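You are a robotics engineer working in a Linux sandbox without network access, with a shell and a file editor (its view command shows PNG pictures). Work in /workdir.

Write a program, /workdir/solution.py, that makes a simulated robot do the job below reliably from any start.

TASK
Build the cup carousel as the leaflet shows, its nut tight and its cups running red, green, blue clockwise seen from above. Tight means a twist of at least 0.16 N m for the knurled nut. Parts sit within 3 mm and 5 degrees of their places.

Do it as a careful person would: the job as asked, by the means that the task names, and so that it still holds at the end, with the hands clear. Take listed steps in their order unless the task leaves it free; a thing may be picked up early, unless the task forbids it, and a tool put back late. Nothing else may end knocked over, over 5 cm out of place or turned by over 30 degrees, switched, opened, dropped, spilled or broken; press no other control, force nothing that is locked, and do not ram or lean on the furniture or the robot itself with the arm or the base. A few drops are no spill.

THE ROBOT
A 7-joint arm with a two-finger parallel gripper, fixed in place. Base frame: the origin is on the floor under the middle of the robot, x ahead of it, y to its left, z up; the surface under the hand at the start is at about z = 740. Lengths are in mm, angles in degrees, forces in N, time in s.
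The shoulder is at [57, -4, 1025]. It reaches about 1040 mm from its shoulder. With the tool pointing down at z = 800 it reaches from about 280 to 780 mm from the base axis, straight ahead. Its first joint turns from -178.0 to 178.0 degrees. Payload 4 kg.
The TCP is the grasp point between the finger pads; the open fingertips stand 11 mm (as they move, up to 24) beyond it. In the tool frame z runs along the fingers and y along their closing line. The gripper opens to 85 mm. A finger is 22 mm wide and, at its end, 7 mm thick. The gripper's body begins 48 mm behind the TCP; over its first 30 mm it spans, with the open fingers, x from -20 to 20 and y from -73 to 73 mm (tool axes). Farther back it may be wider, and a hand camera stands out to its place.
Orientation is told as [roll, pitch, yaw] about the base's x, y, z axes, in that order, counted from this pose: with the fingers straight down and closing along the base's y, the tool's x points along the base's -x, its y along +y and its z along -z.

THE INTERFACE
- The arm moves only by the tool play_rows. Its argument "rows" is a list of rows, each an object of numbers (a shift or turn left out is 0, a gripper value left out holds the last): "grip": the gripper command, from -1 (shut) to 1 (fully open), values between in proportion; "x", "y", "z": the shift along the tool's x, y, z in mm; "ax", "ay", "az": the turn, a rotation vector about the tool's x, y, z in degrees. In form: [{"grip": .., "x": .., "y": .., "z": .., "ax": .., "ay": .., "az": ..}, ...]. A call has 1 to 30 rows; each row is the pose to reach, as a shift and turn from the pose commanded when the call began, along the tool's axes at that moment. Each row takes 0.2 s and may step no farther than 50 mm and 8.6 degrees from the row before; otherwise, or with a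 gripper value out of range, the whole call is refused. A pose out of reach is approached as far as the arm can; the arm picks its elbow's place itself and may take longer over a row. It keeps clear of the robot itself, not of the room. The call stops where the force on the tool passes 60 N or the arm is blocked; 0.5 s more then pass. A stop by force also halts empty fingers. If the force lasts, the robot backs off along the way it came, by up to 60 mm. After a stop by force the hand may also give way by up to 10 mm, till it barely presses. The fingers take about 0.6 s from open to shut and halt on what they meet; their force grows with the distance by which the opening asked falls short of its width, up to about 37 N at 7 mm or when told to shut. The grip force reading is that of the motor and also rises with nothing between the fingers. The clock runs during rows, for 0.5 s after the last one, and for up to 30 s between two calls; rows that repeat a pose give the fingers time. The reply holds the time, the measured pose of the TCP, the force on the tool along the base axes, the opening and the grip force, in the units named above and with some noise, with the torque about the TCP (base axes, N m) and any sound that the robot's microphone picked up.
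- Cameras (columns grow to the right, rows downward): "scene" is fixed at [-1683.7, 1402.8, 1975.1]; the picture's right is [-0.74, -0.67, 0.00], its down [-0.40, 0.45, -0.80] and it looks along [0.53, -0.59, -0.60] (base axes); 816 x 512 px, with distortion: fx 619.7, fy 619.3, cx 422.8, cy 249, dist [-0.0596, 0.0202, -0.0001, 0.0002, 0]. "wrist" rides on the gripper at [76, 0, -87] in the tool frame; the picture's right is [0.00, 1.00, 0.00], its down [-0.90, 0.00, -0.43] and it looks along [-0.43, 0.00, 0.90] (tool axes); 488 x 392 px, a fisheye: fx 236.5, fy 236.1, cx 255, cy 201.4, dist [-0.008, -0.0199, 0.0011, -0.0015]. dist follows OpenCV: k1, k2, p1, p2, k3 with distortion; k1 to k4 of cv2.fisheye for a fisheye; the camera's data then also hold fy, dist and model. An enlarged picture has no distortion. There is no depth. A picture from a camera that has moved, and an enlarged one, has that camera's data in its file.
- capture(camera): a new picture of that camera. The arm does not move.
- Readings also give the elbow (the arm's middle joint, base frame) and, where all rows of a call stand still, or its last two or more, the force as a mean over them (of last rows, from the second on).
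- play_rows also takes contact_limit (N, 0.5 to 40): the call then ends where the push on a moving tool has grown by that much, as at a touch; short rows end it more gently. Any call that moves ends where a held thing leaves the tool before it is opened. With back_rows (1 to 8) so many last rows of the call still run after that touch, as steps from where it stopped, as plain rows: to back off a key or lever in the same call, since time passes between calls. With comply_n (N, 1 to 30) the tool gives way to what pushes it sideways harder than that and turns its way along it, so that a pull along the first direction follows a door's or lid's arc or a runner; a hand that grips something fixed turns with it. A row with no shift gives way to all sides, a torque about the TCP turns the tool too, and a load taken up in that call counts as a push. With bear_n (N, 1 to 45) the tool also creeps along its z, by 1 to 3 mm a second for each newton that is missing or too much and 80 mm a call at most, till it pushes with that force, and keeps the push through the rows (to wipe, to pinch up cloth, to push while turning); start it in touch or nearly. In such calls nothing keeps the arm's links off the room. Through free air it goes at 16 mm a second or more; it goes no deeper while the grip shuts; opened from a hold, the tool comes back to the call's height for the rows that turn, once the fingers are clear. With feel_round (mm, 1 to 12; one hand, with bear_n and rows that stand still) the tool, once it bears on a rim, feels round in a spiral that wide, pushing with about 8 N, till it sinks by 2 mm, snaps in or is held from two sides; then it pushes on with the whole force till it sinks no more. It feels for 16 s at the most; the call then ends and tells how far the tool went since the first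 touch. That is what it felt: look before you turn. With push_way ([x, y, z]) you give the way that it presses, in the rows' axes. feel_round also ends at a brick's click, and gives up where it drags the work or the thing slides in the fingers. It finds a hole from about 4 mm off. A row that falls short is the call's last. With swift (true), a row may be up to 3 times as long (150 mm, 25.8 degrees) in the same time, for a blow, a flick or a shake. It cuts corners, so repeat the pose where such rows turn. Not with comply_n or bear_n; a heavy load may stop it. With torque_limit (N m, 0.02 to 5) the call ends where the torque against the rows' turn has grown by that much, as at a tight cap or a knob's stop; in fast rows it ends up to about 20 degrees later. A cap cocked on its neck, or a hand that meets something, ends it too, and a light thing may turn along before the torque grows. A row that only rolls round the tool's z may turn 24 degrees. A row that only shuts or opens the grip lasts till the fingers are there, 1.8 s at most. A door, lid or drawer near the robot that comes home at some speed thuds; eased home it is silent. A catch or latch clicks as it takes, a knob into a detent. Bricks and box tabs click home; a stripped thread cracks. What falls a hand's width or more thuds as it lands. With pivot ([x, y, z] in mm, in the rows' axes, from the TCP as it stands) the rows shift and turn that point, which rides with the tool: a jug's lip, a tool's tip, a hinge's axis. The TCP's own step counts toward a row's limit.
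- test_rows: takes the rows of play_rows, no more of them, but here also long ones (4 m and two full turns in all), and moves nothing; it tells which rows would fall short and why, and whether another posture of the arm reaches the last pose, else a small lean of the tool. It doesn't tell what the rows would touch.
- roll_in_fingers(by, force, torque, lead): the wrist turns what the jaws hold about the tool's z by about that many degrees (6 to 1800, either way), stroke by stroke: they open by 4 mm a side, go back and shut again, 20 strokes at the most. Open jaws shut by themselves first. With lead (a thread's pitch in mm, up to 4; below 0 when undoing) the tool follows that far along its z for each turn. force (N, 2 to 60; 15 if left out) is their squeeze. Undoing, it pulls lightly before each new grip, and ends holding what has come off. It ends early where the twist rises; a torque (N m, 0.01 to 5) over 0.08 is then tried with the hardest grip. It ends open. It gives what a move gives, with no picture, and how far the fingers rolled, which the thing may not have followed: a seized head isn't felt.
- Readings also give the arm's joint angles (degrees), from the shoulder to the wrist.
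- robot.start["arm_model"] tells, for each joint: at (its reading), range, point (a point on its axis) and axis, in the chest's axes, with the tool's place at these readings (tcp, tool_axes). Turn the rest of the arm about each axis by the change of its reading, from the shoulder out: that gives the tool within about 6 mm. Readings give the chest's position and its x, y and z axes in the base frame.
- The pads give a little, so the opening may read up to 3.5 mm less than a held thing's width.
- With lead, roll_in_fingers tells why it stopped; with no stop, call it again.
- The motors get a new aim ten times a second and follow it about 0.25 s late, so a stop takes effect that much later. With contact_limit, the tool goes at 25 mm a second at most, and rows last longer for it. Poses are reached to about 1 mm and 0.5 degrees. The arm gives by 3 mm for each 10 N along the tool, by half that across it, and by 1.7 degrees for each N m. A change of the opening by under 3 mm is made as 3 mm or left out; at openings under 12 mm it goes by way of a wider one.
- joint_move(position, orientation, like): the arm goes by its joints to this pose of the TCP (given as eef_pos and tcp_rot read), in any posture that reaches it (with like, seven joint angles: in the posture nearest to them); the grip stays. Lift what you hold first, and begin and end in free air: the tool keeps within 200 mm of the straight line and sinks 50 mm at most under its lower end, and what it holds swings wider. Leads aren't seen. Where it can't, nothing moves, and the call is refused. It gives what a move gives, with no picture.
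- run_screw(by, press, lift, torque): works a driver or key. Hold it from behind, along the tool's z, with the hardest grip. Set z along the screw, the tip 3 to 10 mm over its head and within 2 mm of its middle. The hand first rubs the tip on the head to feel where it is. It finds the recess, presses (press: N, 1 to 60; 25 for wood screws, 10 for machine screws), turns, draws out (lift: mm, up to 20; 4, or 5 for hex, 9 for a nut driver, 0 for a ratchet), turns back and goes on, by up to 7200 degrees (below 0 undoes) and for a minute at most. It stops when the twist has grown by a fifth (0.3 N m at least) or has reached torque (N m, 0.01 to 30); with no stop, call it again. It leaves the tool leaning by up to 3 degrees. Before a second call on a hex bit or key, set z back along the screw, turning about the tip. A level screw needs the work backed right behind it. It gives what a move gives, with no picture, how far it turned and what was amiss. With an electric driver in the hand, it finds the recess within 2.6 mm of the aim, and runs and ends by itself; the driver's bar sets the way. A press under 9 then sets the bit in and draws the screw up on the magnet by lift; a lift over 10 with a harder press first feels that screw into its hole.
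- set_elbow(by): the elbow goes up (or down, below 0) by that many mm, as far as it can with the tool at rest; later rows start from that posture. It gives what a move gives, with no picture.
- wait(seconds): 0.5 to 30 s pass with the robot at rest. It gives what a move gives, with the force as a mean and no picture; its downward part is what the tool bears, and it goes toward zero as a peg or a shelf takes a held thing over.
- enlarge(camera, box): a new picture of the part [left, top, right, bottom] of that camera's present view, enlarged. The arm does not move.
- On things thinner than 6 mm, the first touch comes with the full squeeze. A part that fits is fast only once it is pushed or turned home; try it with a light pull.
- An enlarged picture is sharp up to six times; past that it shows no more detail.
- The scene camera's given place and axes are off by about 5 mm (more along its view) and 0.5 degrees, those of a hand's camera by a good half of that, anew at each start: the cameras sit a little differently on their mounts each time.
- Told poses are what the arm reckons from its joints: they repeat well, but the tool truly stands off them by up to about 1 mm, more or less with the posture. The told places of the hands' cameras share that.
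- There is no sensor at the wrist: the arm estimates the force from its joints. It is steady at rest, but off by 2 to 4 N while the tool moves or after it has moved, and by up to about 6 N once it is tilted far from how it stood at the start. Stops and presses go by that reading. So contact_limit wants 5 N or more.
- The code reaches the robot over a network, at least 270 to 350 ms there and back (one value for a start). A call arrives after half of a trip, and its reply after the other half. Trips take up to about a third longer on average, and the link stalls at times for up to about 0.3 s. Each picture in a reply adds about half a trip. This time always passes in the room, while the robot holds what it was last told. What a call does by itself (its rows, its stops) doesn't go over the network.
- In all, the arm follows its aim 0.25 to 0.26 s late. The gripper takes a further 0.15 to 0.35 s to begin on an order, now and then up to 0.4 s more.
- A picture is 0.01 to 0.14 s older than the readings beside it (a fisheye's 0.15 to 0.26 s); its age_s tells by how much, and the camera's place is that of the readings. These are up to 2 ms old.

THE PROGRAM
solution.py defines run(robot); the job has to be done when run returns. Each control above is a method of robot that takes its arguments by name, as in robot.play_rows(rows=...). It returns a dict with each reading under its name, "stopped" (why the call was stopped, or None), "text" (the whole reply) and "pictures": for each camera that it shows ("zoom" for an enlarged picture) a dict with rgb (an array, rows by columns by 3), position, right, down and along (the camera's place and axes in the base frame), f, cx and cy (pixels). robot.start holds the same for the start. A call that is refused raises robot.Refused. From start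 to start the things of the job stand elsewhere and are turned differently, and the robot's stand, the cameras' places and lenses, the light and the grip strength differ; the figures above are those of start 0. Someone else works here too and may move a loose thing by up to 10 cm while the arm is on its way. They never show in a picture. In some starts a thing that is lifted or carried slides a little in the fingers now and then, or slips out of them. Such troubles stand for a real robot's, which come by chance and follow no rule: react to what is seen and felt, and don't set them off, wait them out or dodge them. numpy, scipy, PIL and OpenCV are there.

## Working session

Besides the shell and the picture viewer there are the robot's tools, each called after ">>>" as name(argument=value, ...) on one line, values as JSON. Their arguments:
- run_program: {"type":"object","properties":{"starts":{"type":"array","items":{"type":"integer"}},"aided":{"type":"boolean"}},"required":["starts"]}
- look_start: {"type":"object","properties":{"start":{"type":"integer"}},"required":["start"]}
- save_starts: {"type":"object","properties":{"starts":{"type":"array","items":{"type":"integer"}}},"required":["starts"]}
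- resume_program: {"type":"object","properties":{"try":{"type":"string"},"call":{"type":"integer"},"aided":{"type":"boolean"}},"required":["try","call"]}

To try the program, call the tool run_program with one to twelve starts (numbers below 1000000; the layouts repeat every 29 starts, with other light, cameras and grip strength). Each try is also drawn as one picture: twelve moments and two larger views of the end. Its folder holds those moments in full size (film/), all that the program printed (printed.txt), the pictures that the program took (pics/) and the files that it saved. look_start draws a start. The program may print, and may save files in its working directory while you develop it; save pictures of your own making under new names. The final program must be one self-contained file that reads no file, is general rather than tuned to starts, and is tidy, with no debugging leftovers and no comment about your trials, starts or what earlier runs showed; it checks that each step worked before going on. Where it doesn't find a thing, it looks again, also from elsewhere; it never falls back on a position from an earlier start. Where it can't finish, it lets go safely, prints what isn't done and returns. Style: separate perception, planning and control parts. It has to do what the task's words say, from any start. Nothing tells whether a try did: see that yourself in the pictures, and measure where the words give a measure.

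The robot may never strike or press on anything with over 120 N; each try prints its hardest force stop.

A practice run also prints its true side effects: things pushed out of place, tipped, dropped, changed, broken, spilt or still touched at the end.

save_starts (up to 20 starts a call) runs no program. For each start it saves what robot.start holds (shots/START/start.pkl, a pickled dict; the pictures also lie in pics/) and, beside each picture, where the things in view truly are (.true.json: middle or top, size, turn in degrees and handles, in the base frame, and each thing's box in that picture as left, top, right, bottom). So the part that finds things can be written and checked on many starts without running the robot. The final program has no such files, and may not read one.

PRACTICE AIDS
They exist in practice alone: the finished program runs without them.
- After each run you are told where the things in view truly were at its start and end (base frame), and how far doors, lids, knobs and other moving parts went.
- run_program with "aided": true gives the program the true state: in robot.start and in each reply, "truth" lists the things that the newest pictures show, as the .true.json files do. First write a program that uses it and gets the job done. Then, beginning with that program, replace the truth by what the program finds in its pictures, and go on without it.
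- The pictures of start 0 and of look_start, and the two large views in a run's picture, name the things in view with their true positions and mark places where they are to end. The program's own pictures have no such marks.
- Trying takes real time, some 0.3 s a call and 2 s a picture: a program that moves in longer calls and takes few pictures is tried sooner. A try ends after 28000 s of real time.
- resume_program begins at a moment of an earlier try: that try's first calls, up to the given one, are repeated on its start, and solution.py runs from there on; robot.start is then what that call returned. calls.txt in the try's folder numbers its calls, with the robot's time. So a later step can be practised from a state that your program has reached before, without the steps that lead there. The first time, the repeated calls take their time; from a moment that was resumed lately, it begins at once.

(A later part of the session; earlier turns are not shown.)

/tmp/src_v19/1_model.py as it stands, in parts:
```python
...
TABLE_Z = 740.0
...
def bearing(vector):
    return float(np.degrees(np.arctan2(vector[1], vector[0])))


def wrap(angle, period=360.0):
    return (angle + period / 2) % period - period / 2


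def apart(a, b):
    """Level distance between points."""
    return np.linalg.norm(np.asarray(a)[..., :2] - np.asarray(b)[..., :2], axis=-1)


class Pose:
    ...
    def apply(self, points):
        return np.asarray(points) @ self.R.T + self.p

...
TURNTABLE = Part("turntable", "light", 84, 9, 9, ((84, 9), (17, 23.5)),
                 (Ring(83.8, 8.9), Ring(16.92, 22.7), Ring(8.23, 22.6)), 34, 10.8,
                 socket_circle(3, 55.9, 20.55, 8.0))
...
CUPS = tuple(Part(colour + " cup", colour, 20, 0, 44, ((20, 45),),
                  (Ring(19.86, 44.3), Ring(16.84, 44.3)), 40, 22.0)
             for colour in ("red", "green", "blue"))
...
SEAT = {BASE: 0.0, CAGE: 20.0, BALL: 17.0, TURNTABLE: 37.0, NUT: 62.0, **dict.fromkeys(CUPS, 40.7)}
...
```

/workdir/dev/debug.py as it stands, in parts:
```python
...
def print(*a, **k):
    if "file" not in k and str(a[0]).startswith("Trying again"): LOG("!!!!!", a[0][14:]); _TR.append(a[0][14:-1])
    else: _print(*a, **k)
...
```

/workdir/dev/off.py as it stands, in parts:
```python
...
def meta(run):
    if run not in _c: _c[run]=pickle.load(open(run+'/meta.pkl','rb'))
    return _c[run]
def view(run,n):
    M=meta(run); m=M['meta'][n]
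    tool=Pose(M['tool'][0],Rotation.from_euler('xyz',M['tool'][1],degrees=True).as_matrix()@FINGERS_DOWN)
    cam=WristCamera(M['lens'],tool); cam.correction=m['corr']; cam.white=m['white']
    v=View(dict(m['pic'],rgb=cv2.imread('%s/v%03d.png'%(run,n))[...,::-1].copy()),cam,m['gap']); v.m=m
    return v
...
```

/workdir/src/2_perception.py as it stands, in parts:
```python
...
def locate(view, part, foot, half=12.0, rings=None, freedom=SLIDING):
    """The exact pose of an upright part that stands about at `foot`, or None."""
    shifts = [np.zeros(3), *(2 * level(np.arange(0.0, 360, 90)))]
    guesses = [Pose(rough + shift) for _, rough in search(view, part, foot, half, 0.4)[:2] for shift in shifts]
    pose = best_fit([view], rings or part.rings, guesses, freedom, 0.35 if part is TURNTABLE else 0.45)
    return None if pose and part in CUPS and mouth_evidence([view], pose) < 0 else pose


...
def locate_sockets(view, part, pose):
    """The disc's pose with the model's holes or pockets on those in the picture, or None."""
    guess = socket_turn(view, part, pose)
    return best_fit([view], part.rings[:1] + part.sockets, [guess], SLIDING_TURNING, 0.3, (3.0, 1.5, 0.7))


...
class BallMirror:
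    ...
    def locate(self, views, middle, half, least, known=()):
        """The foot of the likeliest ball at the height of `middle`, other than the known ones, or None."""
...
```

```bash
cd /workdir; cat src/1_model.py; cat dev/off.py; cat dev/debug.py
```

```text
"""Builds the cup carousel: cage, six balls, turntable, knurled nut, three cups.

The file has five parts: models of the things and the hand, perception, planning,
control, and the job that ties them together. Lengths are in mm, angles in degrees.
"""
from collections import Counter
from dataclasses import dataclass, replace
from itertools import product

import cv2
import numpy as np
from scipy.ndimage import gaussian_filter1d
from scipy.optimize import least_squares
from scipy.spatial.transform import Rotation

# ======================================================================================
# Models
# ======================================================================================

TABLE_Z = 740.0
UP = np.array([0.0, 0.0, 1.0])


class Trouble(Exception):
    """A step went wrong in a way that another attempt may mend."""


class Blocked(Trouble):
    """The arm did not get where it was sent."""


class GiveUp(Exception):
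    """The job cannot be finished."""


def turn(vector):
    """Rotation matrix of a rotation vector in degrees."""
    return Rotation.from_rotvec(vector, degrees=True).as_matrix()


def turn_vector(matrix):
    return Rotation.from_matrix(matrix).as_rotvec(degrees=True)


def turn_onto(a, b):
    """The smallest rotation that takes the unit vector a to b."""
    axis = np.cross(a, b) + [1e-12, 0, 0]
    size = np.linalg.norm(axis)
    return turn(axis / size * np.degrees(np.arctan2(size, a @ b)))


def unit(vectors):
    return vectors / np.linalg.norm(vectors, axis=-1, keepdims=True)


def level(angle):
    """Level unit vector(s) at an angle from the x axis."""
    angle = np.radians(angle)
    return np.stack([np.cos(angle), np.sin(angle), np.zeros_like(angle)], -1)


def bearing(vector):
    return float(np.degrees(np.arctan2(vector[1], vector[0])))


def wrap(angle, period=360.0):
    return (angle + period / 2) % period - period / 2


def apart(a, b):
    """Level distance between points."""
    return np.linalg.norm(np.asarray(a)[..., :2] - np.asarray(b)[..., :2], axis=-1)


class Pose:
    """A rigid placement: position p and rotation matrix R."""

    def __init__(self, p, R=None):
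        self.p = np.array(p, float)
        self.R = np.eye(3) if R is None else R

    def __matmul__(self, other):
        return Pose(self.apply(other.p), self.R @ other.R)

    def inverse(self):
        return Pose(-self.R.T @ self.p, self.R.T)

    def apply(self, points):
        return np.asarray(points) @ self.R.T + self.p

    def shifted(self, by):
        return Pose(self.p + by, self.R)

    def nudged(self, change):
        """Shifted by change[:3] and turned on the spot by change[3:], in outer axes."""
        return Pose(self.p + change[:3], turn(change[3:]) @ self.R)

    @property
    def axis(self):
        return self.R[:, 2]

    @property
    def lean(self):
        """Angle between the z axis and straight up."""
        return float(np.degrees(np.arccos(np.clip(self.axis[2], -1, 1))))


@dataclass(frozen=True)
class Ring:
    """A circular edge in a part's own frame, whose origin is the middle of its underside."""
    radius: float
    z: float
    x: float = 0.0
    y: float = 0.0


@dataclass(frozen=True)
class Part:
    name: str
    cue: str            # the way it stands out from the table, see View.cue
    radius: float
    near_edge: float    # height of its outline on the side that faces the camera
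    far_edge: float     # and on the side that faces away
    solids: tuple       # (radius, height) of the cylinders that enclose it
    rings: tuple        # edges about its axis
    grip_width: float
    grip_low: float     # the fingertips go no lower than this
    sockets: tuple = ()  # holes or pockets, counter-clockwise

    @property
    def height(self):
        return max(height for _, height in self.solids)


def socket_circle(count, pitch_radius, radius, z):
    middles = pitch_radius * level(np.arange(count) * 360 / count)
    return tuple(Ring(radius, z, x, y) for x, y, _ in middles)


RACE, BASE_RIM = Ring(55.6, 16.3), Ring(71.75, 13.7)
BASE = Part("base", "dark", 72, 0, 14, ((72, 17), (9, 70)), (RACE, BASE_RIM), 16, 30)
CAGE = Part("ball cage", "yellow", 58.7, 0, 5.3, ((59, 5.5), (15, 15.5)),
            (Ring(58.55, 5.3), Ring(14.5, 15.3), Ring(9.13, 15.1)), 30, 7.0,
            socket_circle(6, 41.7, 10.55, 4.8))
TURNTABLE = Part("turntable", "light", 84, 9, 9, ((84, 9), (17, 23.5)),
                 (Ring(83.8, 8.9), Ring(16.92, 22.7), Ring(8.23, 22.6)), 34, 10.8,
                 socket_circle(3, 55.9, 20.55, 8.0))
NUT = Part("nut", "dark", 14.7, 0, 16, ((15, 16),),
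           (Ring(14.5, 15.9), Ring(5.15, 15.9), Ring(4.33, 15.0)), 29.5, 4.0)
CUPS = tuple(Part(colour + " cup", colour, 20, 0, 44, ((20, 45),),
                  (Ring(19.86, 44.3), Ring(16.84, 44.3)), 40, 22.0)
             for colour in ("red", "green", "blue"))
BALL = Part("ball", "grey", 10, 10, 10, ((10, 20),), (Ring(10, 0),), 20, 6.0)
# A ball's rim mirrors what it lies on; this is the grey patch that is left in its middle.
BALL_GLEAM = replace(BALL, radius=8.4, near_edge=12.5, far_edge=12.5)
REST = Part("ball rest", "wood", 77, 0, 14, ((77, 14), (60, 31)), (), 0, 0)

# Heights of the parts' feet above the table in the finished carousel.
SEAT = {BASE: 0.0, CAGE: 20.0, BALL: 17.0, TURNTABLE: 37.0, NUT: 62.0, **dict.fromkeys(CUPS, 40.7)}
STUD_TOP = 70.0
BALL_ON_REST = 11.0
THREAD_PITCH = 1.25


def turned_over(part, pose):
    """The pose that fills the same space with the part's ends swapped."""
    return Pose(pose.apply(part.height * UP), turn_onto(UP, -pose.axis))


def on_table(pose):
    return pose.lean < 4 and abs(pose.p[2] - TABLE_Z) < 3


FULLY_OPEN = 85.0
FINGER_HALF_WIDTH = 11.0
FINGERS_DOWN = np.diag([-1.0, 1.0, -1.0])


def tip_reach(gap):
    """How far the fingertips stand beyond the TCP; they swing on a parallel linkage."""
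    sine = gap / 114.0 - 0.098
    return 57.0 * np.sqrt(1 - sine ** 2) - 32.7


def in_hand_outline(y, z, gap):
    """Whether these points of the tool's y-z plane (y from its middle) lie on the hand or just beside it."""
    tip, half = tip_reach(gap), gap / 2
    inner = np.interp(z, [-40, tip - 30], [min(12.0, half - 2), half - 2])
    outer = half + np.interp(tip - z, [18, 34, 48], [11, 22, 50])
    return (z < -40) | ((z < tip + 3) & (y > inner) & (y < outer))


def hand_points(gap):
    """Points on the outside of the hand, in the tool frame."""
    tip, half = tip_reach(gap), gap / 2
    slabs = [(tip, 11, half, half + 7), (tip - 18, 11, half, half + 9),
             (tip - 36, 14, half, half + 20), (tip - 50, 20, 0, half + 30),
             (-45, 20, 0, 73), (-80, 38, 0, 66), (-115, 40, 0, 40), (-160, 47, 0, 47)]
    points = [(x, side * y, z) for z, depth, inner, outer in slabs
              for x in np.linspace(-depth, depth, 5) for side in (-1, 1)
              for y in np.linspace(inner, outer, 2 + int((outer - inner) / 14))]
    points += [(x, y, z) for x in (55, 78, 100) for y in (-25, 0, 25) for z in (-68, -105)]
    return np.array(points, float)
"""offline access to the pictures of a run: from off import *; v=view('runs/010_start0',12)"""
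import glob,pickle,os
exec("".join(open(f).read() for f in sorted(glob.glob('/workdir/src/[1-9]*.py'))))
_c={}
def meta(run):
    if run not in _c: _c[run]=pickle.load(open(run+'/meta.pkl','rb'))
    return _c[run]
def view(run,n):
    M=meta(run); m=M['meta'][n]
    tool=Pose(M['tool'][0],Rotation.from_euler('xyz',M['tool'][1],degrees=True).as_matrix()@FINGERS_DOWN)
    cam=WristCamera(M['lens'],tool); cam.correction=m['corr']; cam.white=m['white']
    v=View(dict(m['pic'],rgb=cv2.imread('%s/v%03d.png'%(run,n))[...,::-1].copy()),cam,m['gap']); v.m=m
    return v
def draw(v,items,scale=1.5):
    im=cv2.resize(v.picture['rgb'][...,::-1],None,fx=scale,fy=scale,interpolation=cv2.INTER_CUBIC).copy()
    for rings,pose in items:
        P=pose.apply(ring_points(rings)[0]); s=v.sees(P)
        for q,k in zip(v.project(P),s): cv2.circle(im,tuple(int(round(x)) for x in (q+.5)*scale-.5),1,(0,255,0) if k else (0,0,255),-1)
    return im
def tile(ims,cols,size,out='/tmp/m.png'):
    a=[]
    for im in ims:
        s=size/max(im.shape[:2]); im=cv2.resize(im,None,fx=s,fy=s,interpolation=cv2.INTER_AREA)
        c=np.zeros((size,size,3),np.uint8); c[:im.shape[0],:im.shape[1]]=im[:size,:size]; a.append(c)
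    while len(a)%cols: a.append(a[0]*0)
    cv2.imwrite(out,np.vstack([np.hstack(a[i:i+cols]) for i in range(0,len(a),cols)]))
np.set_printoptions(precision=2,suppress=True,linewidth=200)


# ---- development layer ----
import pickle as _pk, traceback as _tb, time as _tm
_L = open("log.txt", "w")
def LOG(*a):
    print(*[np.round(x, 2).tolist() if isinstance(x, np.ndarray) else round(x, 2) if isinstance(x, float) else x for x in a], file=_L, flush=True)
def _ps(p): return "None" if p is None else "%s lean %.1f" % (np.round(p.p, 2).tolist(), p.lean)
class _Rob:
    def __init__(s, r): s.r = r; s.start = r.start; s.Refused = r.Refused; s.n = 0; s.k = 0; s.truth = None
    def __getattr__(s, name):
        def f(**k):
            import inspect
            who = "<".join(fr.function for fr in inspect.stack(0)[1:9] if fr.function not in ("call", "play", "follow", "picture", "<lambda>", "advance", "build", "run", "_run", "w", "<module>"))
            if name == "play_rows" and _INJ.get("armed") and who.startswith(("move<carry", "move<bring")) and "park" not in who and len(k["rows"]) > 7 and (who.startswith("move<bring") or "bring" not in who or _INJ["rng"].random() < 0.5):
                at = max(2, int(_INJ.pop("armed") * len(k["rows"]))); rows = [dict(r) for r in k["rows"][:at + 4]]
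                for r_ in rows[at:]: r_["grip"] = 2 * (_B[0].arm.load_width + 9) / 85 - 1
                o = s.r.play_rows(rows=rows); s.n += 1
                LOG("#%d INJECTED drop of" % s.n, _B[0].hand.part.name, "row", at, "of", len(k["rows"]), o["eef_pos"])
                k = dict(rows=[{"grip": _B[0].arm.grip}])
            o = getattr(s.r, name)(**k); s.n += 1
            if name == "enlarge":
                s.k += 1
                pic = dict(o["pictures"]["zoom"]); pic.pop("rgb")
                _META[s.n] = dict(pic=pic, gap=_B[0].arm.gap, corr=_B[0].scout.camera.correction.copy(), white=_B[0].scout.camera.white.copy(), who=who,
                                  base=_B[0].scout.base, load=None if _B[0].hand.part is None else (_B[0].hand.part.name, _B[0].hand.held.p, _B[0].hand.held.R), truth=o.get("truth"))
                cv2.imwrite("v%03d.png" % s.n, o["pictures"]["zoom"]["rgb"][..., ::-1])
                LOG("#%d" % s.n, "PIC", k["box"], who)
            else:
                kk = {a: (b if a != "rows" else len(b) if "grip" not in b[0] else b[0]) for a, b in k.items() if a not in ("position", "orientation", "like")}
                LOG("#%d" % s.n, o.get("clock"), name[:4], kk, o["eef_pos"], "F", o["contact_force"], "g", o["finger_gap"], o["finger_force"], "j", [round(j) for j in o["joint angles"]], (o["stopped"] or "")[:70], who)
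                lines = [l for l in o["text"].split("\n") if l.split(":")[0] not in ("clock", "eef_pos", "tcp_rot", "contact_force", "ft_torque", "finger_gap", "finger_force", "joint angles", "elbow", "mean force", "chest position", "chest axes", "joints allow a turn about the tool's z of") and not l.startswith("stopped in row")]
                if lines: LOG("    TEXT", lines, o["ft_torque"])
            return o
        return f
_META, _B, _INJ = {}, [], {}
exec(_PLAN_SRC)
_way = Handler.way_to
def way_to(s, *a, **k):
    import inspect
    _INJ.pop("armed", None)
    if inspect.stack(0)[1].function != "park":
        n = _INJ[s.part.name] = _INJ.get(s.part.name, 0) + 1
        _INJ["armed"] = inject(s.part.name, n, _INJ["rng"])
    return _way(s, *a, **k)
Handler.way_to = way_to
_ml = BallMirror.locate
def _mloc(s, views, middle, half, least, known=()):
    r = _ml(s, views, middle, half, least, known)
    LOG("    mirror", middle, half, r, None if r is None else float(s.likeness(views, r[None])[0])); return r
BallMirror.locate = _mloc
def _wrap(name, show):
    f = globals()[name]
    def w(*a, **k):
        r = f(*a, **k)
        try: LOG("   ", name, show(r, *a, **k))
        except Exception as e: LOG("   ", name, "?", repr(e))
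        return r
    globals()[name] = w
_wrap("fit", lambda r, v, rings, g, *a, **k: "r%.0f n%d %s d=%s q=%.2f" % (rings[0].radius, len(rings), _ps(r[0]), np.round(r[0].p - g.p, 2).tolist(), r[1]))
_wrap("calibrate", lambda r, *a: (np.round(r[0], 2).tolist(), np.round(r[1], 2).tolist(), round(r[2], 2)))
_wrap("best_place", lambda r, v, p, *a: (p.name, None if r is None else np.round(r[:2]).tolist()))
_wrap("plan_grip", lambda r, re, p, *a: (p.name, np.round(r, 1).tolist()))
_wrap("plan_carry", lambda r, re, s, e, p, held, *a: [np.round(t.apply(held.p) - [0, 0, 740]).astype(int).tolist() for t in r[::5]])
_init = Builder.__init__
def _binit(s, r): _init(s, r); _B.append(s)
Builder.__init__ = _binit
_ns = Builder.next_step
def _next(s):
    r = _ns(s); LOG("=====", s.scout.top.name, "lost", s.scout.lost and s.scout.lost.name, [c and c.name for c in s.scout.contents], s.scout.base); return r
Builder.next_step = _next
_print, _TR = print, []
def print(*a, **k):
    if "file" not in k and str(a[0]).startswith("Trying again"): LOG("!!!!!", a[0][14:]); _TR.append(a[0][14:-1])
    else: _print(*a, **k)
_wrap("locate_held", lambda r, v, p, h: (p.name, "None" if r is None else "SLID %s turn %s" % (np.round(r.p - h.p, 1).tolist(), np.round(turn_vector(turn_onto(h.axis, r.axis)), 1).tolist())))
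_wrap("locate_fallen", lambda r, v, p, spot: (p.name, np.round(spot).tolist(), _ps(r)))
_wrap("plan_drag", lambda r, *a: r)
_wrap("plan_parking", lambda r, *a: r)
_bb = Builder.build
def _build(s):
    try: return _bb(s)
    except GiveUp: raise
    except Exception: print(_tb.format_exc()[-900:]); raise
Builder.build = _build
_run = run
def run(robot):
    _INJ["rng"] = np.random.default_rng(int(abs(robot.start["eef_pos"][0] * 10 + robot.start["eef_pos"][1] * 1000)) + SEED)
    r = _Rob(robot); t0 = _tm.process_time()
    try: _run(r)
    except Exception: print(_tb.format_exc()[-900:])
    _pk.dump(dict(meta=_META, lens={k: v for k, v in robot.start["pictures"]["wrist"].items()}, tool=(robot.start["eef_pos"], robot.start["tcp_rot"])), open("meta.pkl", "wb"))
    print(dict(Counter(_TR)), "calls", r.n, "pics", r.k, "clock", _B[0].arm.reading["clock"], "cpu %.0f" % (_tm.process_time() - t0))
```

```bash
cd /workdir; grep -n "=====\|!!!!!" runs/033_start1090/log.txt | cut -c1-220
```

```text
45:===== base lost None [] [452.62, 391.17, 740.0]
93:===== ball cage lost None [None, None, None, None, None, None] [452.5, 390.68, 740.0]
124:===== ball cage lost None [None, None, None, None, None, 'ball'] [452.61, 390.68, 740.0]
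153:===== ball cage lost None ['ball', None, None, None, None, 'ball'] [452.6, 390.56, 740.0]
186:===== ball cage lost None ['ball', 'ball', None, None, None, 'ball'] [452.56, 390.64, 740.0]
215:===== ball cage lost None ['ball', 'ball', None, None, 'ball', 'ball'] [452.65, 390.66, 740.0]
244:===== ball cage lost None ['ball', 'ball', None, 'ball', 'ball', 'ball'] [452.74, 390.65, 740.0]
277:===== ball cage lost None ['ball', 'ball', 'ball', 'ball', 'ball', 'ball'] [452.99, 390.72, 740.0]
346:===== turntable lost None [None, None, None] [453.06, 390.79, 740.0]
403:===== turntable lost None [None, None, None] [452.17, 390.91, 740.0]
445:===== turntable lost None ['red cup', None, None] [452.52, 390.9, 740.0]
489:===== turntable lost None ['red cup', None, 'green cup'] [452.54, 391.06, 740.0]
535:===== turntable lost red cup [None, None, None] [452.55, 390.86, 740.0]
555:!!!!! a part slipped out of the fingers.
560:===== turntable lost red cup [None, None, None] [452.55, 390.86, 740.0]
597:===== turntable lost None [None, 'blue cup', 'green cup'] [452.34, 390.82, 740.0]
640:===== turntable lost red cup [None, None, None] [452.76, 391.0, 740.0]
676:===== turntable lost None [None, 'blue cup', 'green cup'] [452.44, 390.88, 740.0]
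721:===== turntable lost None ['red cup', 'blue cup', 'green cup'] [452.73, 390.78, 740.0]
```

```bash
cd /workdir; sed -n '470,560p' runs/033_start1090/log.txt | cut -c1-200; echo ...; sed -n '625,641p' runs/033_start1090/log.txt | cut -c1-200; sed -n '703,722p' runs/033_start1090/log.txt | cut -c1-200
```

```text
#277 PIC [106, 145, 325, 341] look<check_target<mount_cup<_build
    fit r84 n4 [452.53, 391.01, 777.0] lean 0.0 d=[0.01, 0.11, 0.0] q=0.74
#278 740.9 play {'rows': 3} [489.7, 348.6, 833.8] F [3.7, 1.3, 0.5] g 39.9 12.1 j [48, 42, 10, 88, -2, 46, -46]  move<settle<set_onto<mount_cup
#279 743.5 play {'rows': 8, 'contact_limit': 6} [490.9, 349.4, 826.5] F [1.1, 2.4, 1.7] g 39.9 12.7 j [48, 43, 10, 88, -2, 45, -46] stopped in row 8: the force on the tool changed by as much as was as
#280 745.0 play {'rows': {'grip': 0.22352941176470598}} [490.9, 349.3, 826.5] F [1.2, 2.4, 0.7] g 52.5 0.1 j [48, 43, 10, 88, -2, 45, -46]  set_gap<release<mount_cup<_build
#281 747.1 play {'rows': 6} [488.0, 349.4, 871.5] F [1.2, 2.9, -0.4] g 52.5 0.2 j [49, 39, 11, 86, -2, 51, -46]  move<release<mount_cup
#282 750.3 play {'rows': 12} [452.4, 391.0, 926.5] F [1.4, 1.4, -1.7] g 52.5 0.0 j [42, 39, -6, 74, 4, 68, -2]  move<travel<hover<inspect
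#283 751.7 play {'rows': {'grip': 1.0}} [452.3, 390.9, 926.5] F [1.3, 1.4, -1.7] g 85.1 0.0 j [42, 39, -6, 74, 4, 68, -2]  set_gap<hover<inspect<_build
#284 PIC [150, 65, 361, 267] look<inspect<_build
    fit r84 n3 [452.57, 390.9, 777.0] lean 0.0 d=[-0.13, -1.13, 0.0] q=0.63
    fit r84 n3 [452.57, 390.9, 777.0] lean 0.0 d=[-2.13, -1.12, 0.0] q=0.63
    fit r84 n3 [452.68, 392.39, 777.0] lean 0.0 d=[-0.03, -1.64, 0.0] q=0.32
    fit r84 n3 [452.57, 390.9, 777.0] lean 0.0 d=[1.87, -1.13, 0.0] q=0.64
    fit r84 n3 [452.57, 390.9, 777.0] lean 0.0 d=[-0.13, 0.88, 0.0] q=0.63
    fit r84 n4 [452.54, 391.06, 777.0] lean 0.0 d=[-0.04, 0.17, 0.0] q=0.68
    fit r20 n2 [470.06, 444.36, 780.7] lean 0.0 d=[0.75, -0.02, 0.0] q=0.98
    fit r20 n2 [470.09, 444.36, 780.81] lean 0.0 d=[0.02, -0.0, 0.11] q=0.98
    fit r20 n2 [489.73, 349.71, 780.7] lean 0.0 d=[0.0, 0.34, 0.0] q=0.98
    fit r20 n2 [489.75, 349.88, 781.01] lean 0.0 d=[0.02, 0.17, 0.31] q=0.98
===== turntable lost None ['red cup', None, 'green cup'] [452.54, 391.06, 740.0]
    plan_grip ('blue cup', [1.7, 30.1, 8.0])
#285 756.9 play {'rows': 16} [235.9, 698.7, 883.0] F [2.6, 1.4, 0.1] g 85.1 0.1 j [79, 64, 2, 30, 5, 81, -48]  move<travel<pick<mount_cup
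#286 PIC [118, 28, 390, 299] look<pick<mount_cup<_build
    best_place ('blue cup', [248.0, 706.0])
#287 PIC [203, 135, 305, 234] look<pick<mount_cup<_build
    fit r20 n2 [248.17, 705.85, 740.0] lean 0.0 d=[0.37, 0.29, 0.0] q=1.00
#288 759.5 play {'rows': 3} [243.4, 702.9, 847.8] F [1.7, 1.1, 0.6] g 85.1 0.0 j [78, 66, 2, 31, 5, 77, -48]  move<travel<take<pick<mount_cup
#289 761.0 play {'rows': {'grip': 0.2705882352941176}} [243.3, 702.8, 847.9] F [1.7, 1.2, 0.7] g 54.5 0.0 j [78, 66, 2, 31, 5, 77, -48]  set_gap<take<pick<mount_cup
#290 763.4 play {'rows': 7, 'contact_limit': 9} [243.6, 703.2, 822.6] F [1.0, 1.8, 0.8] g 54.5 0.0 j [78, 67, 2, 33, 5, 74, -49]  lower<reach_down<take<pick<mount_cup
#291 PIC [198, 159, 311, 273] look<look_again<take<pick<mount_cup
    fit r20 n2 [248.3, 705.59, 740.0] lean 0.0 d=[0.22, 0.1, 0.0] q=1.00
#292 765.4 play {'rows': 3} [243.6, 703.3, 822.8] F [1.0, 1.8, 0.7] g 54.5 0.0 j [78, 67, 2, 33, 5, 74, -49]  move<take<pick<mount_cup
#293 768.3 play {'rows': 10, 'contact_limit': 7} [248.2, 705.5, 785.5] F [2.1, 0.8, 1.2] g 54.5 0.0 j [78, 70, 2, 34, 5, 71, -49]  lower<reach_down<take<pick<mount_cup
#294 770.5 play {'rows': {'grip': -0.17647058823529416}} [248.3, 705.5, 785.8] F [1.4, 1.7, -1.1] g 39.9 13.5 j [78, 70, 2, 34, 5, 70, -48]  set_gap<grasp<take<pick<mount_cup
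    plan_carry [[249, 706, 20], [213, 624, 20], [194, 549, 50], [245, 507, 50], [296, 464, 50], [347, 422, 65], [398, 379, 65]]
#295 772.2 play {'rows': 4} [248.2, 706.3, 805.8] F [2.6, 2.9, -1.5] g 39.9 13.2 j [78, 69, 2, 33, 5, 73, -48]  move<carry<bring_over<mount_cup
#296 775.5 play {'rows': 12} [191.2, 573.9, 806.1] F [0.8, 3.5, -1.2] g 39.9 13.3 j [80, 48, 1, 81, 7, 46, -50]  move<carry<bring_over<mount_cup
#297 PIC [186, 177, 323, 316] look<measure_grip<check_grip<bring_over<mount_cup
    fit r20 n2 [191.5, 573.99, 760.13] lean 0.2 d=[-0.02, -0.08, 0.04] q=1.00
    locate_held ('blue cup', 'SLID [-0.1, 0.1, -0.1] turn [-0.1, -0.1, -0.0]')
#298 781.9 play {'rows': 24} [398.2, 378.9, 850.0] F [-0.1, 1.1, -0.1] g 39.9 13.4 j [42, 35, -9, 99, 8, 39, -7]  move<bring_over<mount_cup
#299 PIC [186, 178, 323, 316] look<measure_grip<check_grip<bring_over<mount_cup
    fit r20 n2 [398.4, 378.7, 804.5] lean 0.1 d=[-0.0, 0.04, 0.08] q=0.98
    locate_held ('blue cup', 'SLID [0.0, -0.0, -0.1] turn [0.1, -0.0, 0.0]')
#300 PIC [166, 26, 415, 275] look<check_target<mount_cup<_build
    fit r84 n4 [452.63, 390.83, 777.0] lean 0.0 d=[0.1, -0.23, 0.0] q=0.56
#301 784.4 play {'rows': 3} [398.5, 378.3, 834.2] F [1.2, 1.4, 0.3] g 39.9 12.8 j [42, 36, -9, 100, 9, 36, -7]  move<settle<set_onto<mount_cup
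#302 786.0 play {'rows': 3} [398.5, 378.3, 834.3] F [1.2, 1.3, 0.4] g 39.9 13.6 j [42, 36, -9, 100, 9, 36, -7]  move<settle<set_onto<mount_cup
#303 787.4 play {'rows': 3} [398.5, 378.3, 834.3] F [1.3, 1.4, 0.4] g 39.9 13.2 j [42, 36, -9, 100, 9, 36, -7]  move<settle<set_onto<mount_cup
#304 788.9 play {'rows': 3} [398.5, 378.3, 834.3] F [1.2, 1.3, 0.3] g 39.9 13.1 j [42, 36, -9, 100, 9, 36, -7]  move<settle<set_onto<mount_cup
#305 791.3 play {'rows': 8, 'contact_limit': 6} [398.0, 379.1, 826.5] F [-0.1, 1.6, 4.0] g 39.9 12.5 j [43, 37, -8, 101, 9, 35, -8]  lower<set_onto<mount_cup
#306 793.2 play {'rows': {'grip': 0.22352941176470598}} [397.9, 379.0, 826.7] F [0.8, 1.3, 0.3] g 52.5 0.1 j [43, 37, -8, 100, 9, 35, -8]  set_gap<release<mount_cup<_build
#307 795.3 play {'rows': 6} [395.8, 376.2, 868.5] F [1.3, 2.7, -0.4] g 52.5 0.0 j [42, 33, -10, 99, 8, 41, -7]  move<release<mount_cup
#308 797.1 play {'rows': 5} [451.7, 391.2, 926.8] F [0.4, 1.5, -0.1] g 52.5 0.1 j [40, 39, -9, 74, 6, 68, -4]  move<travel<hover<inspect
#309 798.6 play {'rows': {'grip': 1.0}} [451.7, 391.2, 926.6] F [1.6, 2.0, 0.7] g 85.1 0.0 j [40, 39, -9, 73, 6, 68, -4]  set_gap<hover<inspect<_build
#310 PIC [149, 65, 361, 266] look<inspect<_build
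    fit r84 n3 [452.54, 390.86, 777.0] lean 0.0 d=[0.61, -0.96, 0.0] q=0.59
    fit r84 n3 [452.54, 390.86, 777.0] lean 0.0 d=[-1.39, -0.96, 0.0] q=0.58
    fit r84 n3 [452.83, 392.68, 777.0] lean 0.0 d=[0.89, -1.14, 0.0] q=0.25
    fit r84 n3 [451.08, 391.78, 777.0] lean 0.0 d=[1.15, -0.03, 0.0] q=0.22
    fit r84 n3 [452.54, 390.85, 777.0] lean 0.0 d=[0.61, 1.04, 0.0] q=0.59
    fit r84 n4 [452.55, 390.86, 777.0] lean 0.0 d=[0.01, 0.0, 0.0] q=0.50
    fit r20 n2 [470.22, 444.28, 780.7] lean 0.0 d=[0.82, 0.01, 0.0] q=0.97
    fit r20 n2 [397.83, 378.79, 780.7] lean 0.0 d=[0.95, 0.53, 0.0] q=1.00
    fit r20 n2 [489.55, 349.51, 780.7] lean 0.0 d=[-0.01, 0.42, 0.0] q=0.99
===== turntable lost red cup [None, None, None] [452.55, 390.86, 740.0]
#311 803.3 play {'rows': 16} [469.8, 444.4, 939.6] F [1.5, 1.7, -1.4] g 85.1 0.1 j [52, 45, 10, 58, -7, 77, -76]  move<travel<hover<circle<find
#312 PIC [129, 22, 381, 265] look<circle<find<retrieve
#313 808.1 play {'rows': 17} [470.2, 444.2, 940.0] F [1.5, 2.0, 1.7] g 85.1 0.1 j [44, 46, -8, 58, 6, 77, -4]  move<travel<hover<circle<find
#314 PIC [129, 22, 380, 265] look<circle<find<retrieve
#315 813.0 play {'rows': 17} [470.1, 444.4, 939.7] F [1.2, 2.5, -0.3] g 85.1 0.1 j [36, 48, -26, 58, 20, 78, 69]  move<travel<hover<circle<find
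#316 PIC [128, 22, 380, 265] look<circle<find<retrieve
    fit r20 n2 [469.44, 444.24, 779.99] lean 0.8 d=[0.33, 1.42, -2.16] q=0.95
    locate_fallen ('red cup', [470.0, 444.0, 740.0], '[469.44, 444.24, 779.99] lean 0.8')
    plan_grip ('red cup', [0.8, 47.3, 8.0])
#317 819.5 play {'rows': 17} [466.9, 440.8, 888.0] F [0.8, 2.0, 1.7] g 85.1 0.0 j [43, 42, -8, 75, 6, 56, -4]  move<travel<take<retrieve
#318 820.9 play {'rows': {'grip': 0.2705882352941176}} [467.0, 440.7, 888.1] F [0.6, 3.0, 0.9] g 54.5 0.1 j [43, 42, -7, 75, 6, 56, -4]  set_gap<take<retrieve<_build
#319 823.1 play {'rows': 7, 'contact_limit': 9} [466.6, 440.7, 862.9] F [1.8, 1.1, 0.5] g 54.5 0.2 j [43, 44, -7, 77, 6, 52, -4]  lower<reach_down<take<retrieve
#320 824.6 play {'rows': 3} [466.6, 440.8, 863.2] F [2.0, 1.1, 0.5] g 54.5 0.0 j [43, 44, -7, 77, 6, 52, -4]  move<take<retrieve
#321 827.5 play {'rows': 10, 'contact_limit': 7} [469.9, 444.1, 825.2] F [1.7, 1.2, 0.2] g 54.5 0.1 j [43, 47, -7, 78, 6, 48, -5]  lower<reach_down<take<retrieve
#322 829.7 play {'rows': {'grip': -0.17647058823529416}} [470.1, 444.3, 825.8] F [0.2, 1.9, 0.9] g 39.9 12.8 j [43, 47, -7, 78, 6, 48, -4]  set_gap<grasp<take<retrieve
    plan_parking [469.36, 524.32, 740.0]
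    plan_carry [[470, 444, 65], [470, 458, 65], [470, 471, 65], [470, 484, 65], [469, 498, 65], [469, 511, 53], [469, 524, 34]]
#323 831.7 play {'rows': 5} [470.3, 443.8, 850.9] F [2.5, 1.2, -1.3] g 35.3 0.1 j [43, 45, -7, 76, 6, 51, -4] stopped in row 5: the held thing left the tool; the commanded pose is  move<carry<park<ret
#324 832.8 play {'rows': {'grip': -0.17647058823529416}} [470.3, 443.9, 850.8] F [2.4, 1.0, -1.3] g 35.3 0.0 j [43, 45, -7, 76, 6, 51, -4]  move<carry<park<retrieve
!!!!! a part slipped out of the fingers.
#325 834.5 play {'rows': 4} [470.4, 443.9, 866.1] F [1.4, 1.6, -1.0] g 35.3 0.1 j [43, 44, -8, 76, 6, 53, -4]  after_slip<recover<_build
#326 835.9 play {'rows': {'grip': -0.05882352941176472}} [470.4, 443.8, 865.9] F [1.5, 1.7, -1.0] g 39.9 0.0 j [43, 44, -8, 76, 6, 53, -4]  set_gap<release<after_slip<recover<_build
#327 838.0 play {'rows': 6} [468.8, 441.6, 911.3] F [1.0, 1.6, -0.5] g 39.9 0.1 j [42, 41, -8, 73, 5, 59, -4]  move<release<after_slip<recover
#328 839.5 play {'rows': 3} [468.8, 441.6, 911.0] F [0.9, 1.5, -0.4] g 39.9 0.1 j [42, 41, -8, 73, 5, 59, -4]  rise<recover<_build
===== turntable lost red cup [None, None, None] [452.55, 390.86, 740.0]
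...
#367 917.2 play {'rows': 8, 'contact_limit': 6} [470.3, 444.8, 827.8] F [1.3, 1.0, -0.4] g 39.6 12.9 j [43, 43, -6, 88, 8, 34, -6] stopped in row 8: the force on the tool changed by as much as was ask
#368 918.7 play {'rows': {'grip': 0.22352941176470598}} [470.2, 444.8, 827.7] F [1.5, 1.1, -1.0] g 52.1 0.0 j [43, 43, -6, 88, 8, 34, -6]  set_gap<release<mount_cup<_build
#369 920.8 play {'rows': 6} [467.1, 440.8, 871.7] F [0.9, 2.4, -1.0] g 52.1 0.0 j [43, 39, -7, 87, 7, 39, -6]  move<release<mount_cup
#370 922.8 play {'rows': 5} [452.5, 391.2, 927.0] F [1.4, 3.1, 0.0] g 52.1 0.1 j [41, 39, -8, 73, 5, 68, -4]  move<travel<hover<inspect
#371 924.4 play {'rows': {'grip': 1.0}} [452.6, 391.3, 927.1] F [1.5, 3.0, 0.0] g 84.8 0.1 j [41, 39, -8, 73, 5, 68, -4]  set_gap<hover<inspect<_build
#372 PIC [149, 66, 360, 266] look<inspect<_build
    fit r84 n3 [452.75, 391.01, 777.0] lean 0.0 d=[0.22, -1.68, 0.0] q=0.60
    fit r84 n3 [453.78, 392.08, 777.0] lean 0.0 d=[-0.74, -0.61, 0.0] q=0.29
    fit r84 n3 [453.2, 394.01, 777.0] lean 0.0 d=[0.67, -0.68, 0.0] q=0.23
    fit r84 n3 [451.68, 392.06, 777.0] lean 0.0 d=[1.16, -0.63, 0.0] q=0.22
    fit r84 n3 [452.75, 391.01, 777.0] lean 0.0 d=[0.23, 0.32, 0.0] q=0.60
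    fit r84 n4 [452.76, 391.0, 777.0] lean 0.0 d=[0.01, -0.01, 0.0] q=0.51
    fit r20 n2 [470.33, 444.63, 780.7] lean 0.0 d=[0.76, -0.07, 0.0] q=0.99
    fit r20 n2 [398.06, 378.85, 780.7] lean 0.0 d=[0.94, 0.46, 0.0] q=1.00
    fit r20 n2 [489.8, 349.66, 780.7] lean 0.0 d=[-0.05, 0.5, 0.0] q=0.98
===== turntable lost red cup [None, None, None] [452.76, 391.0, 740.0]
#373 929.2 play {'rows': 16} [470.4, 445.0, 940.3] F [1.9, 2.2, -0.2] g 84.8 0.1 j [52, 45, 11, 58, -8, 77, -75]  move<travel<hover<circle<find
#409 999.7 play {'rows': 8, 'contact_limit': 6} [469.7, 444.9, 827.1] F [0.9, 1.0, 4.6] g 39.6 13.0 j [43, 43, -7, 88, 8, 34, -6]  lower<set_onto<mount_cup
#410 1001.5 play {'rows': {'grip': 0.22352941176470598}} [469.7, 444.9, 827.3] F [1.7, 2.2, 1.1] g 52.1 0.1 j [43, 43, -7, 88, 8, 34, -6]  set_gap<release<mount_cup<_build
#411 1003.6 play {'rows': 6} [466.1, 440.8, 868.8] F [2.0, 1.7, -0.6] g 52.1 0.1 j [43, 39, -8, 87, 8, 38, -6]  move<release<mount_cup
#412 1005.5 play {'rows': 5} [452.1, 391.4, 926.8] F [1.6, 2.8, -1.7] g 52.1 0.1 j [41, 39, -8, 73, 5, 68, -4]  move<travel<hover<inspect
#413 1007.0 play {'rows': {'grip': 1.0}} [452.0, 391.4, 926.6] F [1.8, 2.8, -1.6] g 85.1 0.0 j [41, 39, -8, 73, 5, 68, -4]  set_gap<hover<inspect<_build
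#414 PIC [149, 65, 361, 266] look<inspect<_build
    fit r84 n3 [452.73, 390.78, 777.0] lean 0.0 d=[-0.45, -1.42, 0.0] q=0.57
    fit r84 n3 [453.99, 391.81, 777.0] lean 0.0 d=[-1.2, -0.38, 0.0] q=0.28
    fit r84 n3 [453.18, 393.1, 777.0] lean 0.0 d=[-0.01, -1.1, 0.0] q=0.25
    fit r84 n3 [452.73, 390.78, 777.0] lean 0.0 d=[1.55, -1.41, 0.0] q=0.58
    fit r84 n3 [452.73, 390.78, 777.0] lean 0.0 d=[-0.45, 0.58, 0.0] q=0.57
    fit r84 n4 [452.73, 390.78, 777.0] lean 0.0 d=[-0.0, -0.0, 0.0] q=0.59
    fit r20 n2 [469.45, 444.49, 780.7] lean 0.0 d=[0.75, 0.02, 0.0] q=0.96
    fit r20 n2 [469.5, 444.49, 780.95] lean 0.0 d=[0.05, -0.0, 0.25] q=0.96
    fit r20 n2 [398.11, 378.37, 780.7] lean 0.0 d=[0.92, 0.48, 0.0] q=0.99
    fit r20 n2 [398.24, 378.45, 780.92] lean 0.0 d=[0.14, 0.08, 0.22] q=0.99
    fit r20 n2 [490.0, 349.66, 780.7] lean 0.0 d=[-0.14, 0.54, 0.0] q=0.99
    fit r20 n2 [490.04, 349.9, 781.16] lean 0.0 d=[0.04, 0.24, 0.46] q=0.99
===== turntable lost None ['red cup', 'blue cup', 'green cup'] [452.73, 390.78, 740.0]
#415 1009.5 play {'rows': 4} [451.7, 391.0, 964.5] F [2.1, 1.6, -0.3] g 85.1 0.0 j [41, 37, -8, 69, 5, 74, -4]  rise<let_go
```

```bash
cd /workdir; cat > /tmp/pock.py <<'EOF'
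import sys; sys.path.insert(0,'dev')
from off import *
from multiprocessing import Pool
def one(run):
    out=[]
    M=meta(run)['meta']
    for n,m in M.items():
        if not m['who'].startswith('look<inspect'): continue
        T={t['name']:t for t in (m['truth'] or [])} if isinstance(m['truth'],list) else None
        v=view(run,n)
        foot=np.r_[m['base'][:2],TABLE_Z+SEAT[TURNTABLE]]
        pose=locate(v,TURNTABLE,foot,15)
        if pose is None: continue
        s=locate_sockets(v,TURNTABLE,pose)
        if s is None: out.append((run,n,'nosock')); continue
        socks=s.apply([(r.x,r.y,0) for r in TURNTABLE.sockets])
        errs=[]
        for cup in CUPS:
            for k in socks:
                f=np.r_[k[:2],TABLE_Z+SEAT[cup]]
                p=locate(v,cup,f,8)
                if p is not None:
                    errs.append((wrap(bearing(p.p-s.p)-bearing(k-s.p))*np.pi/180*55.9, apart(p.p,s.p)-55.9))
        if errs: out.append((run,n,np.array(errs)))
    return out
if __name__=='__main__':
    runs=sorted(glob.glob('runs/03[0-3]_*'))
    with Pool(4) as p: R=[x for r in p.map(one,runs) for x in r]
    for k in (1,2,3):
        E=[(np.abs(r[2][:,0]).max(),np.abs(r[2][:,1]).max(),r[0],r[1]) for r in R if not isinstance(r[2],str) and len(r[2])==k]
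        a=np.array([e[:2] for e in E])
        print(k,len(E),'tang pct',np.percentile(a[:,0],[50,90,100]),'rad',np.percentile(a[:,1],[50,90,100]))
        print([(round(e[0],1),e[2][5:],e[3]) for e in sorted(E,reverse=True)[:6]])
    print([r for r in R if isinstance(r[2],str)])
EOF
nproc; time python3 /tmp/pock.py
```

```text
2
1 57 tang pct [0.36 0.58 0.93] rad [0.21 0.53 0.67]
[(np.float64(0.9), '031_start1060', 252), (np.float64(0.8), '032_start1077', 337), (np.float64(0.7), '033_start1087', 262), (np.float64(0.7), '030_start1049', 260), (np.float64(0.7), '033_start1086', 250), (np.float64(0.6), '032_start1075', 300)]
2 56 tang pct [0.68 0.97 1.24] rad [0.39 0.64 0.79]
[(np.float64(1.2), '030_start1054', 288), (np.float64(1.1), '030_start1037', 273), (np.float64(1.1), '032_start1072', 419), (np.float64(1.1), '033_start1087', 288), (np.float64(1.0), '032_start1080', 477), (np.float64(1.0), '031_start1062', 283)]
3 49 tang pct [ 1.08  1.45 10.62] rad [0.45 0.65 0.72]
[(np.float64(10.6), '033_start1090', 372), (np.float64(10.5), '033_start1090', 310), (np.float64(1.6), '030_start1054', 312), (np.float64(1.5), '030_start1051', 346), (np.float64(1.5), '033_start1085', 294), (np.float64(1.4), '032_start1078', 482)]
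[]
real	0m34.150s
user	1m0.979s
sys	0m1.564s
```

```bash
cd /workdir; cat src/4_control.py; sed -n '305,330p' src/5_job.py
```

```text
# ======================================================================================
# Control
# ======================================================================================

ROW_TIME = 0.2


class Arm:
    """Moves the arm in base-frame poses and watches what it holds."""

    def __init__(self, robot):
        self.robot, self.reading = robot, robot.start
        self.reach = Reach(robot.start)
        self.aim = self.pose
        self.grip = 1.0             # the last gripper command
        self.load_width = None      # the width of what the fingers should be holding

    @property
    def pose(self):
        rotation = Rotation.from_euler("xyz", self.reading["tcp_rot"], degrees=True).as_matrix()
        return Pose(self.reading["eef_pos"], rotation @ FINGERS_DOWN)

    @property
    def gap(self):
        return self.reading["finger_gap"]

    def holds(self, width):
        return -4.5 < self.gap - width < 2.5 and self.reading["finger_force"] > 5

    def call(self, control, **arguments):
        """Runs a control that moves the arm; tells whether it was refused or stopped on the way."""
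        try:
            self.reading = getattr(self.robot, control)(**arguments)
        except self.robot.Refused as reason:
            print("The robot refused a move: %s" % reason)
            self.aim = self.pose
            return True
        stopped = bool(self.reading["stopped"])
        self_steered = "bear_n" in arguments or control not in ("play_rows", "wait")
        if stopped or self_steered or "out of reach" in self.reading["text"]:
            self.aim = self.pose
        if self.load_width is not None and not self.holds(self.load_width):
            if abs(self.gap - self.load_width) < 8:
                self.reading = self.robot.play_rows(rows=[{"grip": self.grip}])
            if not self.holds(self.load_width):
                self.load_width, self.aim = None, self.pose
                raise Trouble("a part slipped out of the fingers")
        return stopped

    def play(self, poses, **options):
        back, rows = self.aim.inverse(), []
        for pose in poses:
            step = back @ pose
            values = np.r_[step.p, turn_vector(step.R)].tolist()
            rows.append(dict(zip(("x", "y", "z", "ax", "ay", "az"), values)))
        self.aim = poses[-1]
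        return self.call("play_rows", rows=rows, **options)

    def follow(self, path, speed, **options):
        """Goes through the poses, easing in and out; tells whether it was stopped on the way."""
        path = [self.aim] + list(path)
        spans = [max(np.linalg.norm(b.p - a.p) / speed, np.linalg.norm(turn_vector(a.R.T @ b.R)) / 26, 1e-6)
                 for a, b in zip(path, path[1:])]
        times = np.r_[0, np.cumsum(spans)]

        def pose_at(time):
            i = min(np.searchsorted(times, time, "right") - 1, len(spans) - 1)
            share, a, b = (time - times[i]) / spans[i], path[i], path[i + 1]
            return Pose(a.p + share * (b.p - a.p), a.R @ turn(share * turn_vector(a.R.T @ b.R)))

        calls = int(np.ceil(times[-1] / (28 * ROW_TIME)))
        rows = max(2, int(np.ceil(times[-1] / calls / ROW_TIME)))
        shares = np.arange(1, rows + 1) / rows
        if "contact_limit" not in options:
            shares = shares * shares * (3 - 2 * shares)
        for index in range(calls):
            poses = [pose_at((index + share) * times[-1] / calls) for share in shares]
            if self.play(poses + poses[-1:], **options):
                return True
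        return False

    def move(self, path, speed=130):
        """Goes through free air and makes sure that it got there."""
        if self.follow(path, speed) or np.linalg.norm(self.pose.p - path[-1].p) > 5:
            raise Blocked("the arm did not get to its place")
        # This keeps the record of the commanded pose from drifting away from the readings.
        self.aim = self.aim.nudged(0.4 * np.r_[self.pose.p - self.aim.p, turn_vector(self.pose.R @ self.aim.R.T)])

    def travel(self, pose):
        if self.is_tangled():
            self.untangle(self.reach.azimuth(pose.p))
        self.move(plan_travel(self.reach, self.aim, pose))

    def settle(self, pose, speed=40):
        """Moves to the pose and corrects until the hand stands close to it."""
        self.move([pose], speed)
        for _ in range(3):
            if apart(self.pose.p, pose.p) < 0.4:
                break
            self.move([pose], speed)

    def lower(self, pose, touch=7, speed=15, **options):
        """Moves gently toward the pose until something is touched; tells how far short it ends."""
        for _ in range(4):
            height = self.pose.p[2]
            stopped = self.follow([pose], speed, contact_limit=touch, **options)
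            if not stopped or height - self.pose.p[2] < 1.5 or self.pose.p[2] - pose.p[2] < 5:
                break
        return self.pose.p[2] - pose.p[2]

    def set_gap(self, gap):
        self.load_width = None
        if abs(gap - self.gap) < 1.5 and self.reading["finger_force"] < 2:
            return
        self.grip = float(np.clip(2 * gap / FULLY_OPEN - 1, -1, 1))
        self.call("play_rows", rows=[{"grip": self.grip}])

    def grasp(self, width, squeeze):
        before = self.gap
        self.set_gap(width - squeeze)
        if not self.holds(width):
            self.call("wait", seconds=0.5)
        if not self.holds(width):
            self.set_gap(before)
            raise Trouble("the fingers did not close on the part")
        self.load_width = width

    def turn_pressing(self, angle, push):
        """Turns clockwise about the upright tool axis while bearing down."""
        start, rows = self.aim, int(abs(angle) / 20)
        self.play([Pose(start.p, turn(-angle * row / rows * UP) @ start.R) for row in range(1, rows + 1)],
                  bear_n=push)

    def screw(self, torque):
        """Rolls a nut down its thread, stroke by stroke: (how far, whether the twist rose to `torque`)."""
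        self.load_width = None
        self.call("roll_in_fingers", by=1800, force=15, torque=torque, lead=THREAD_PITCH)
        return self.reading.get("fingers rolled", 0.0), "rose to the torque" in (self.reading["stopped"] or "")

    def unscrew(self):
        """Rolls a nut back up its thread; tells whether it has come off."""
        self.call("roll_in_fingers", by=-1800, force=30, lead=-THREAD_PITCH)
        return self.holds(NUT.grip_width)

    def rise(self, height=TRAVEL_HEIGHT):
        """Lifts the hand as far toward this height as the arm can."""
        self.follow([raised(self.reach, self.aim, height)], 70)
        self.aim = self.pose

    def is_tangled(self):
        joints = self.reading["joint angles"]
        return abs(joints[2]) > 60 or abs(joints[4]) > 95 or joints[5] < 5 or abs(joints[6]) > 155

    def untangle(self, azimuth):
        """Brings the elbow up, with the hand high above everything on the table."""
        self.rise(180)
        self.follow([relaxed(self.reach, self.aim, self.reading["joint angles"][6])], 70)
        pose = overview(self.reach, azimuth)
        orientation = Rotation.from_matrix(pose.R @ FINGERS_DOWN).as_euler("xyz", degrees=True)
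        self.call("joint_move", position=pose.p.tolist(), orientation=orientation.tolist(),
                  like=self.reach.joints(pose).tolist())
            if apart(scout.loose[part].p, last.p) > 15:
                continue
            place = locate(scout.look(last.p, part.radius + 22, part.height), part, scout.loose[part].p)
            if place is None:
                break
            _, heading = easiest_heading(self.reach, part, place, tilt, scout.obstacles(part))
            if self.take(part, place, heading, tilt):
                return
        scout.lost = part
        raise Trouble("the %s is not where it was" % part.name)

    def take(self, part, place, heading, tilt, aside=0.0):
        """Closes in on a part and grips it; tells whether it was still there."""
        arm = self.arm
        grip = grip_on(part, place.shifted(aside), heading, tilt)
        back = (part.height - part.grip_low + 14) / min(grip.axis[2], -0.5) * grip.axis
        arm.travel(grip.shifted(back + 25 * UP))
        arm.set_gap(part.grip_width + 14)
        self.reach_down(part, grip.shifted(back), 9)
        place = self.scout.look_again(part, place)
        if place is None:
            return False
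        grip = grip_on(part, place.shifted(aside), heading, tilt)
        arm.move([grip.shifted(back)], 40)
        self.reach_down(part, grip, 7)
        arm.grasp(part.grip_width, 5 if part in CUPS else part.grip_width)
```

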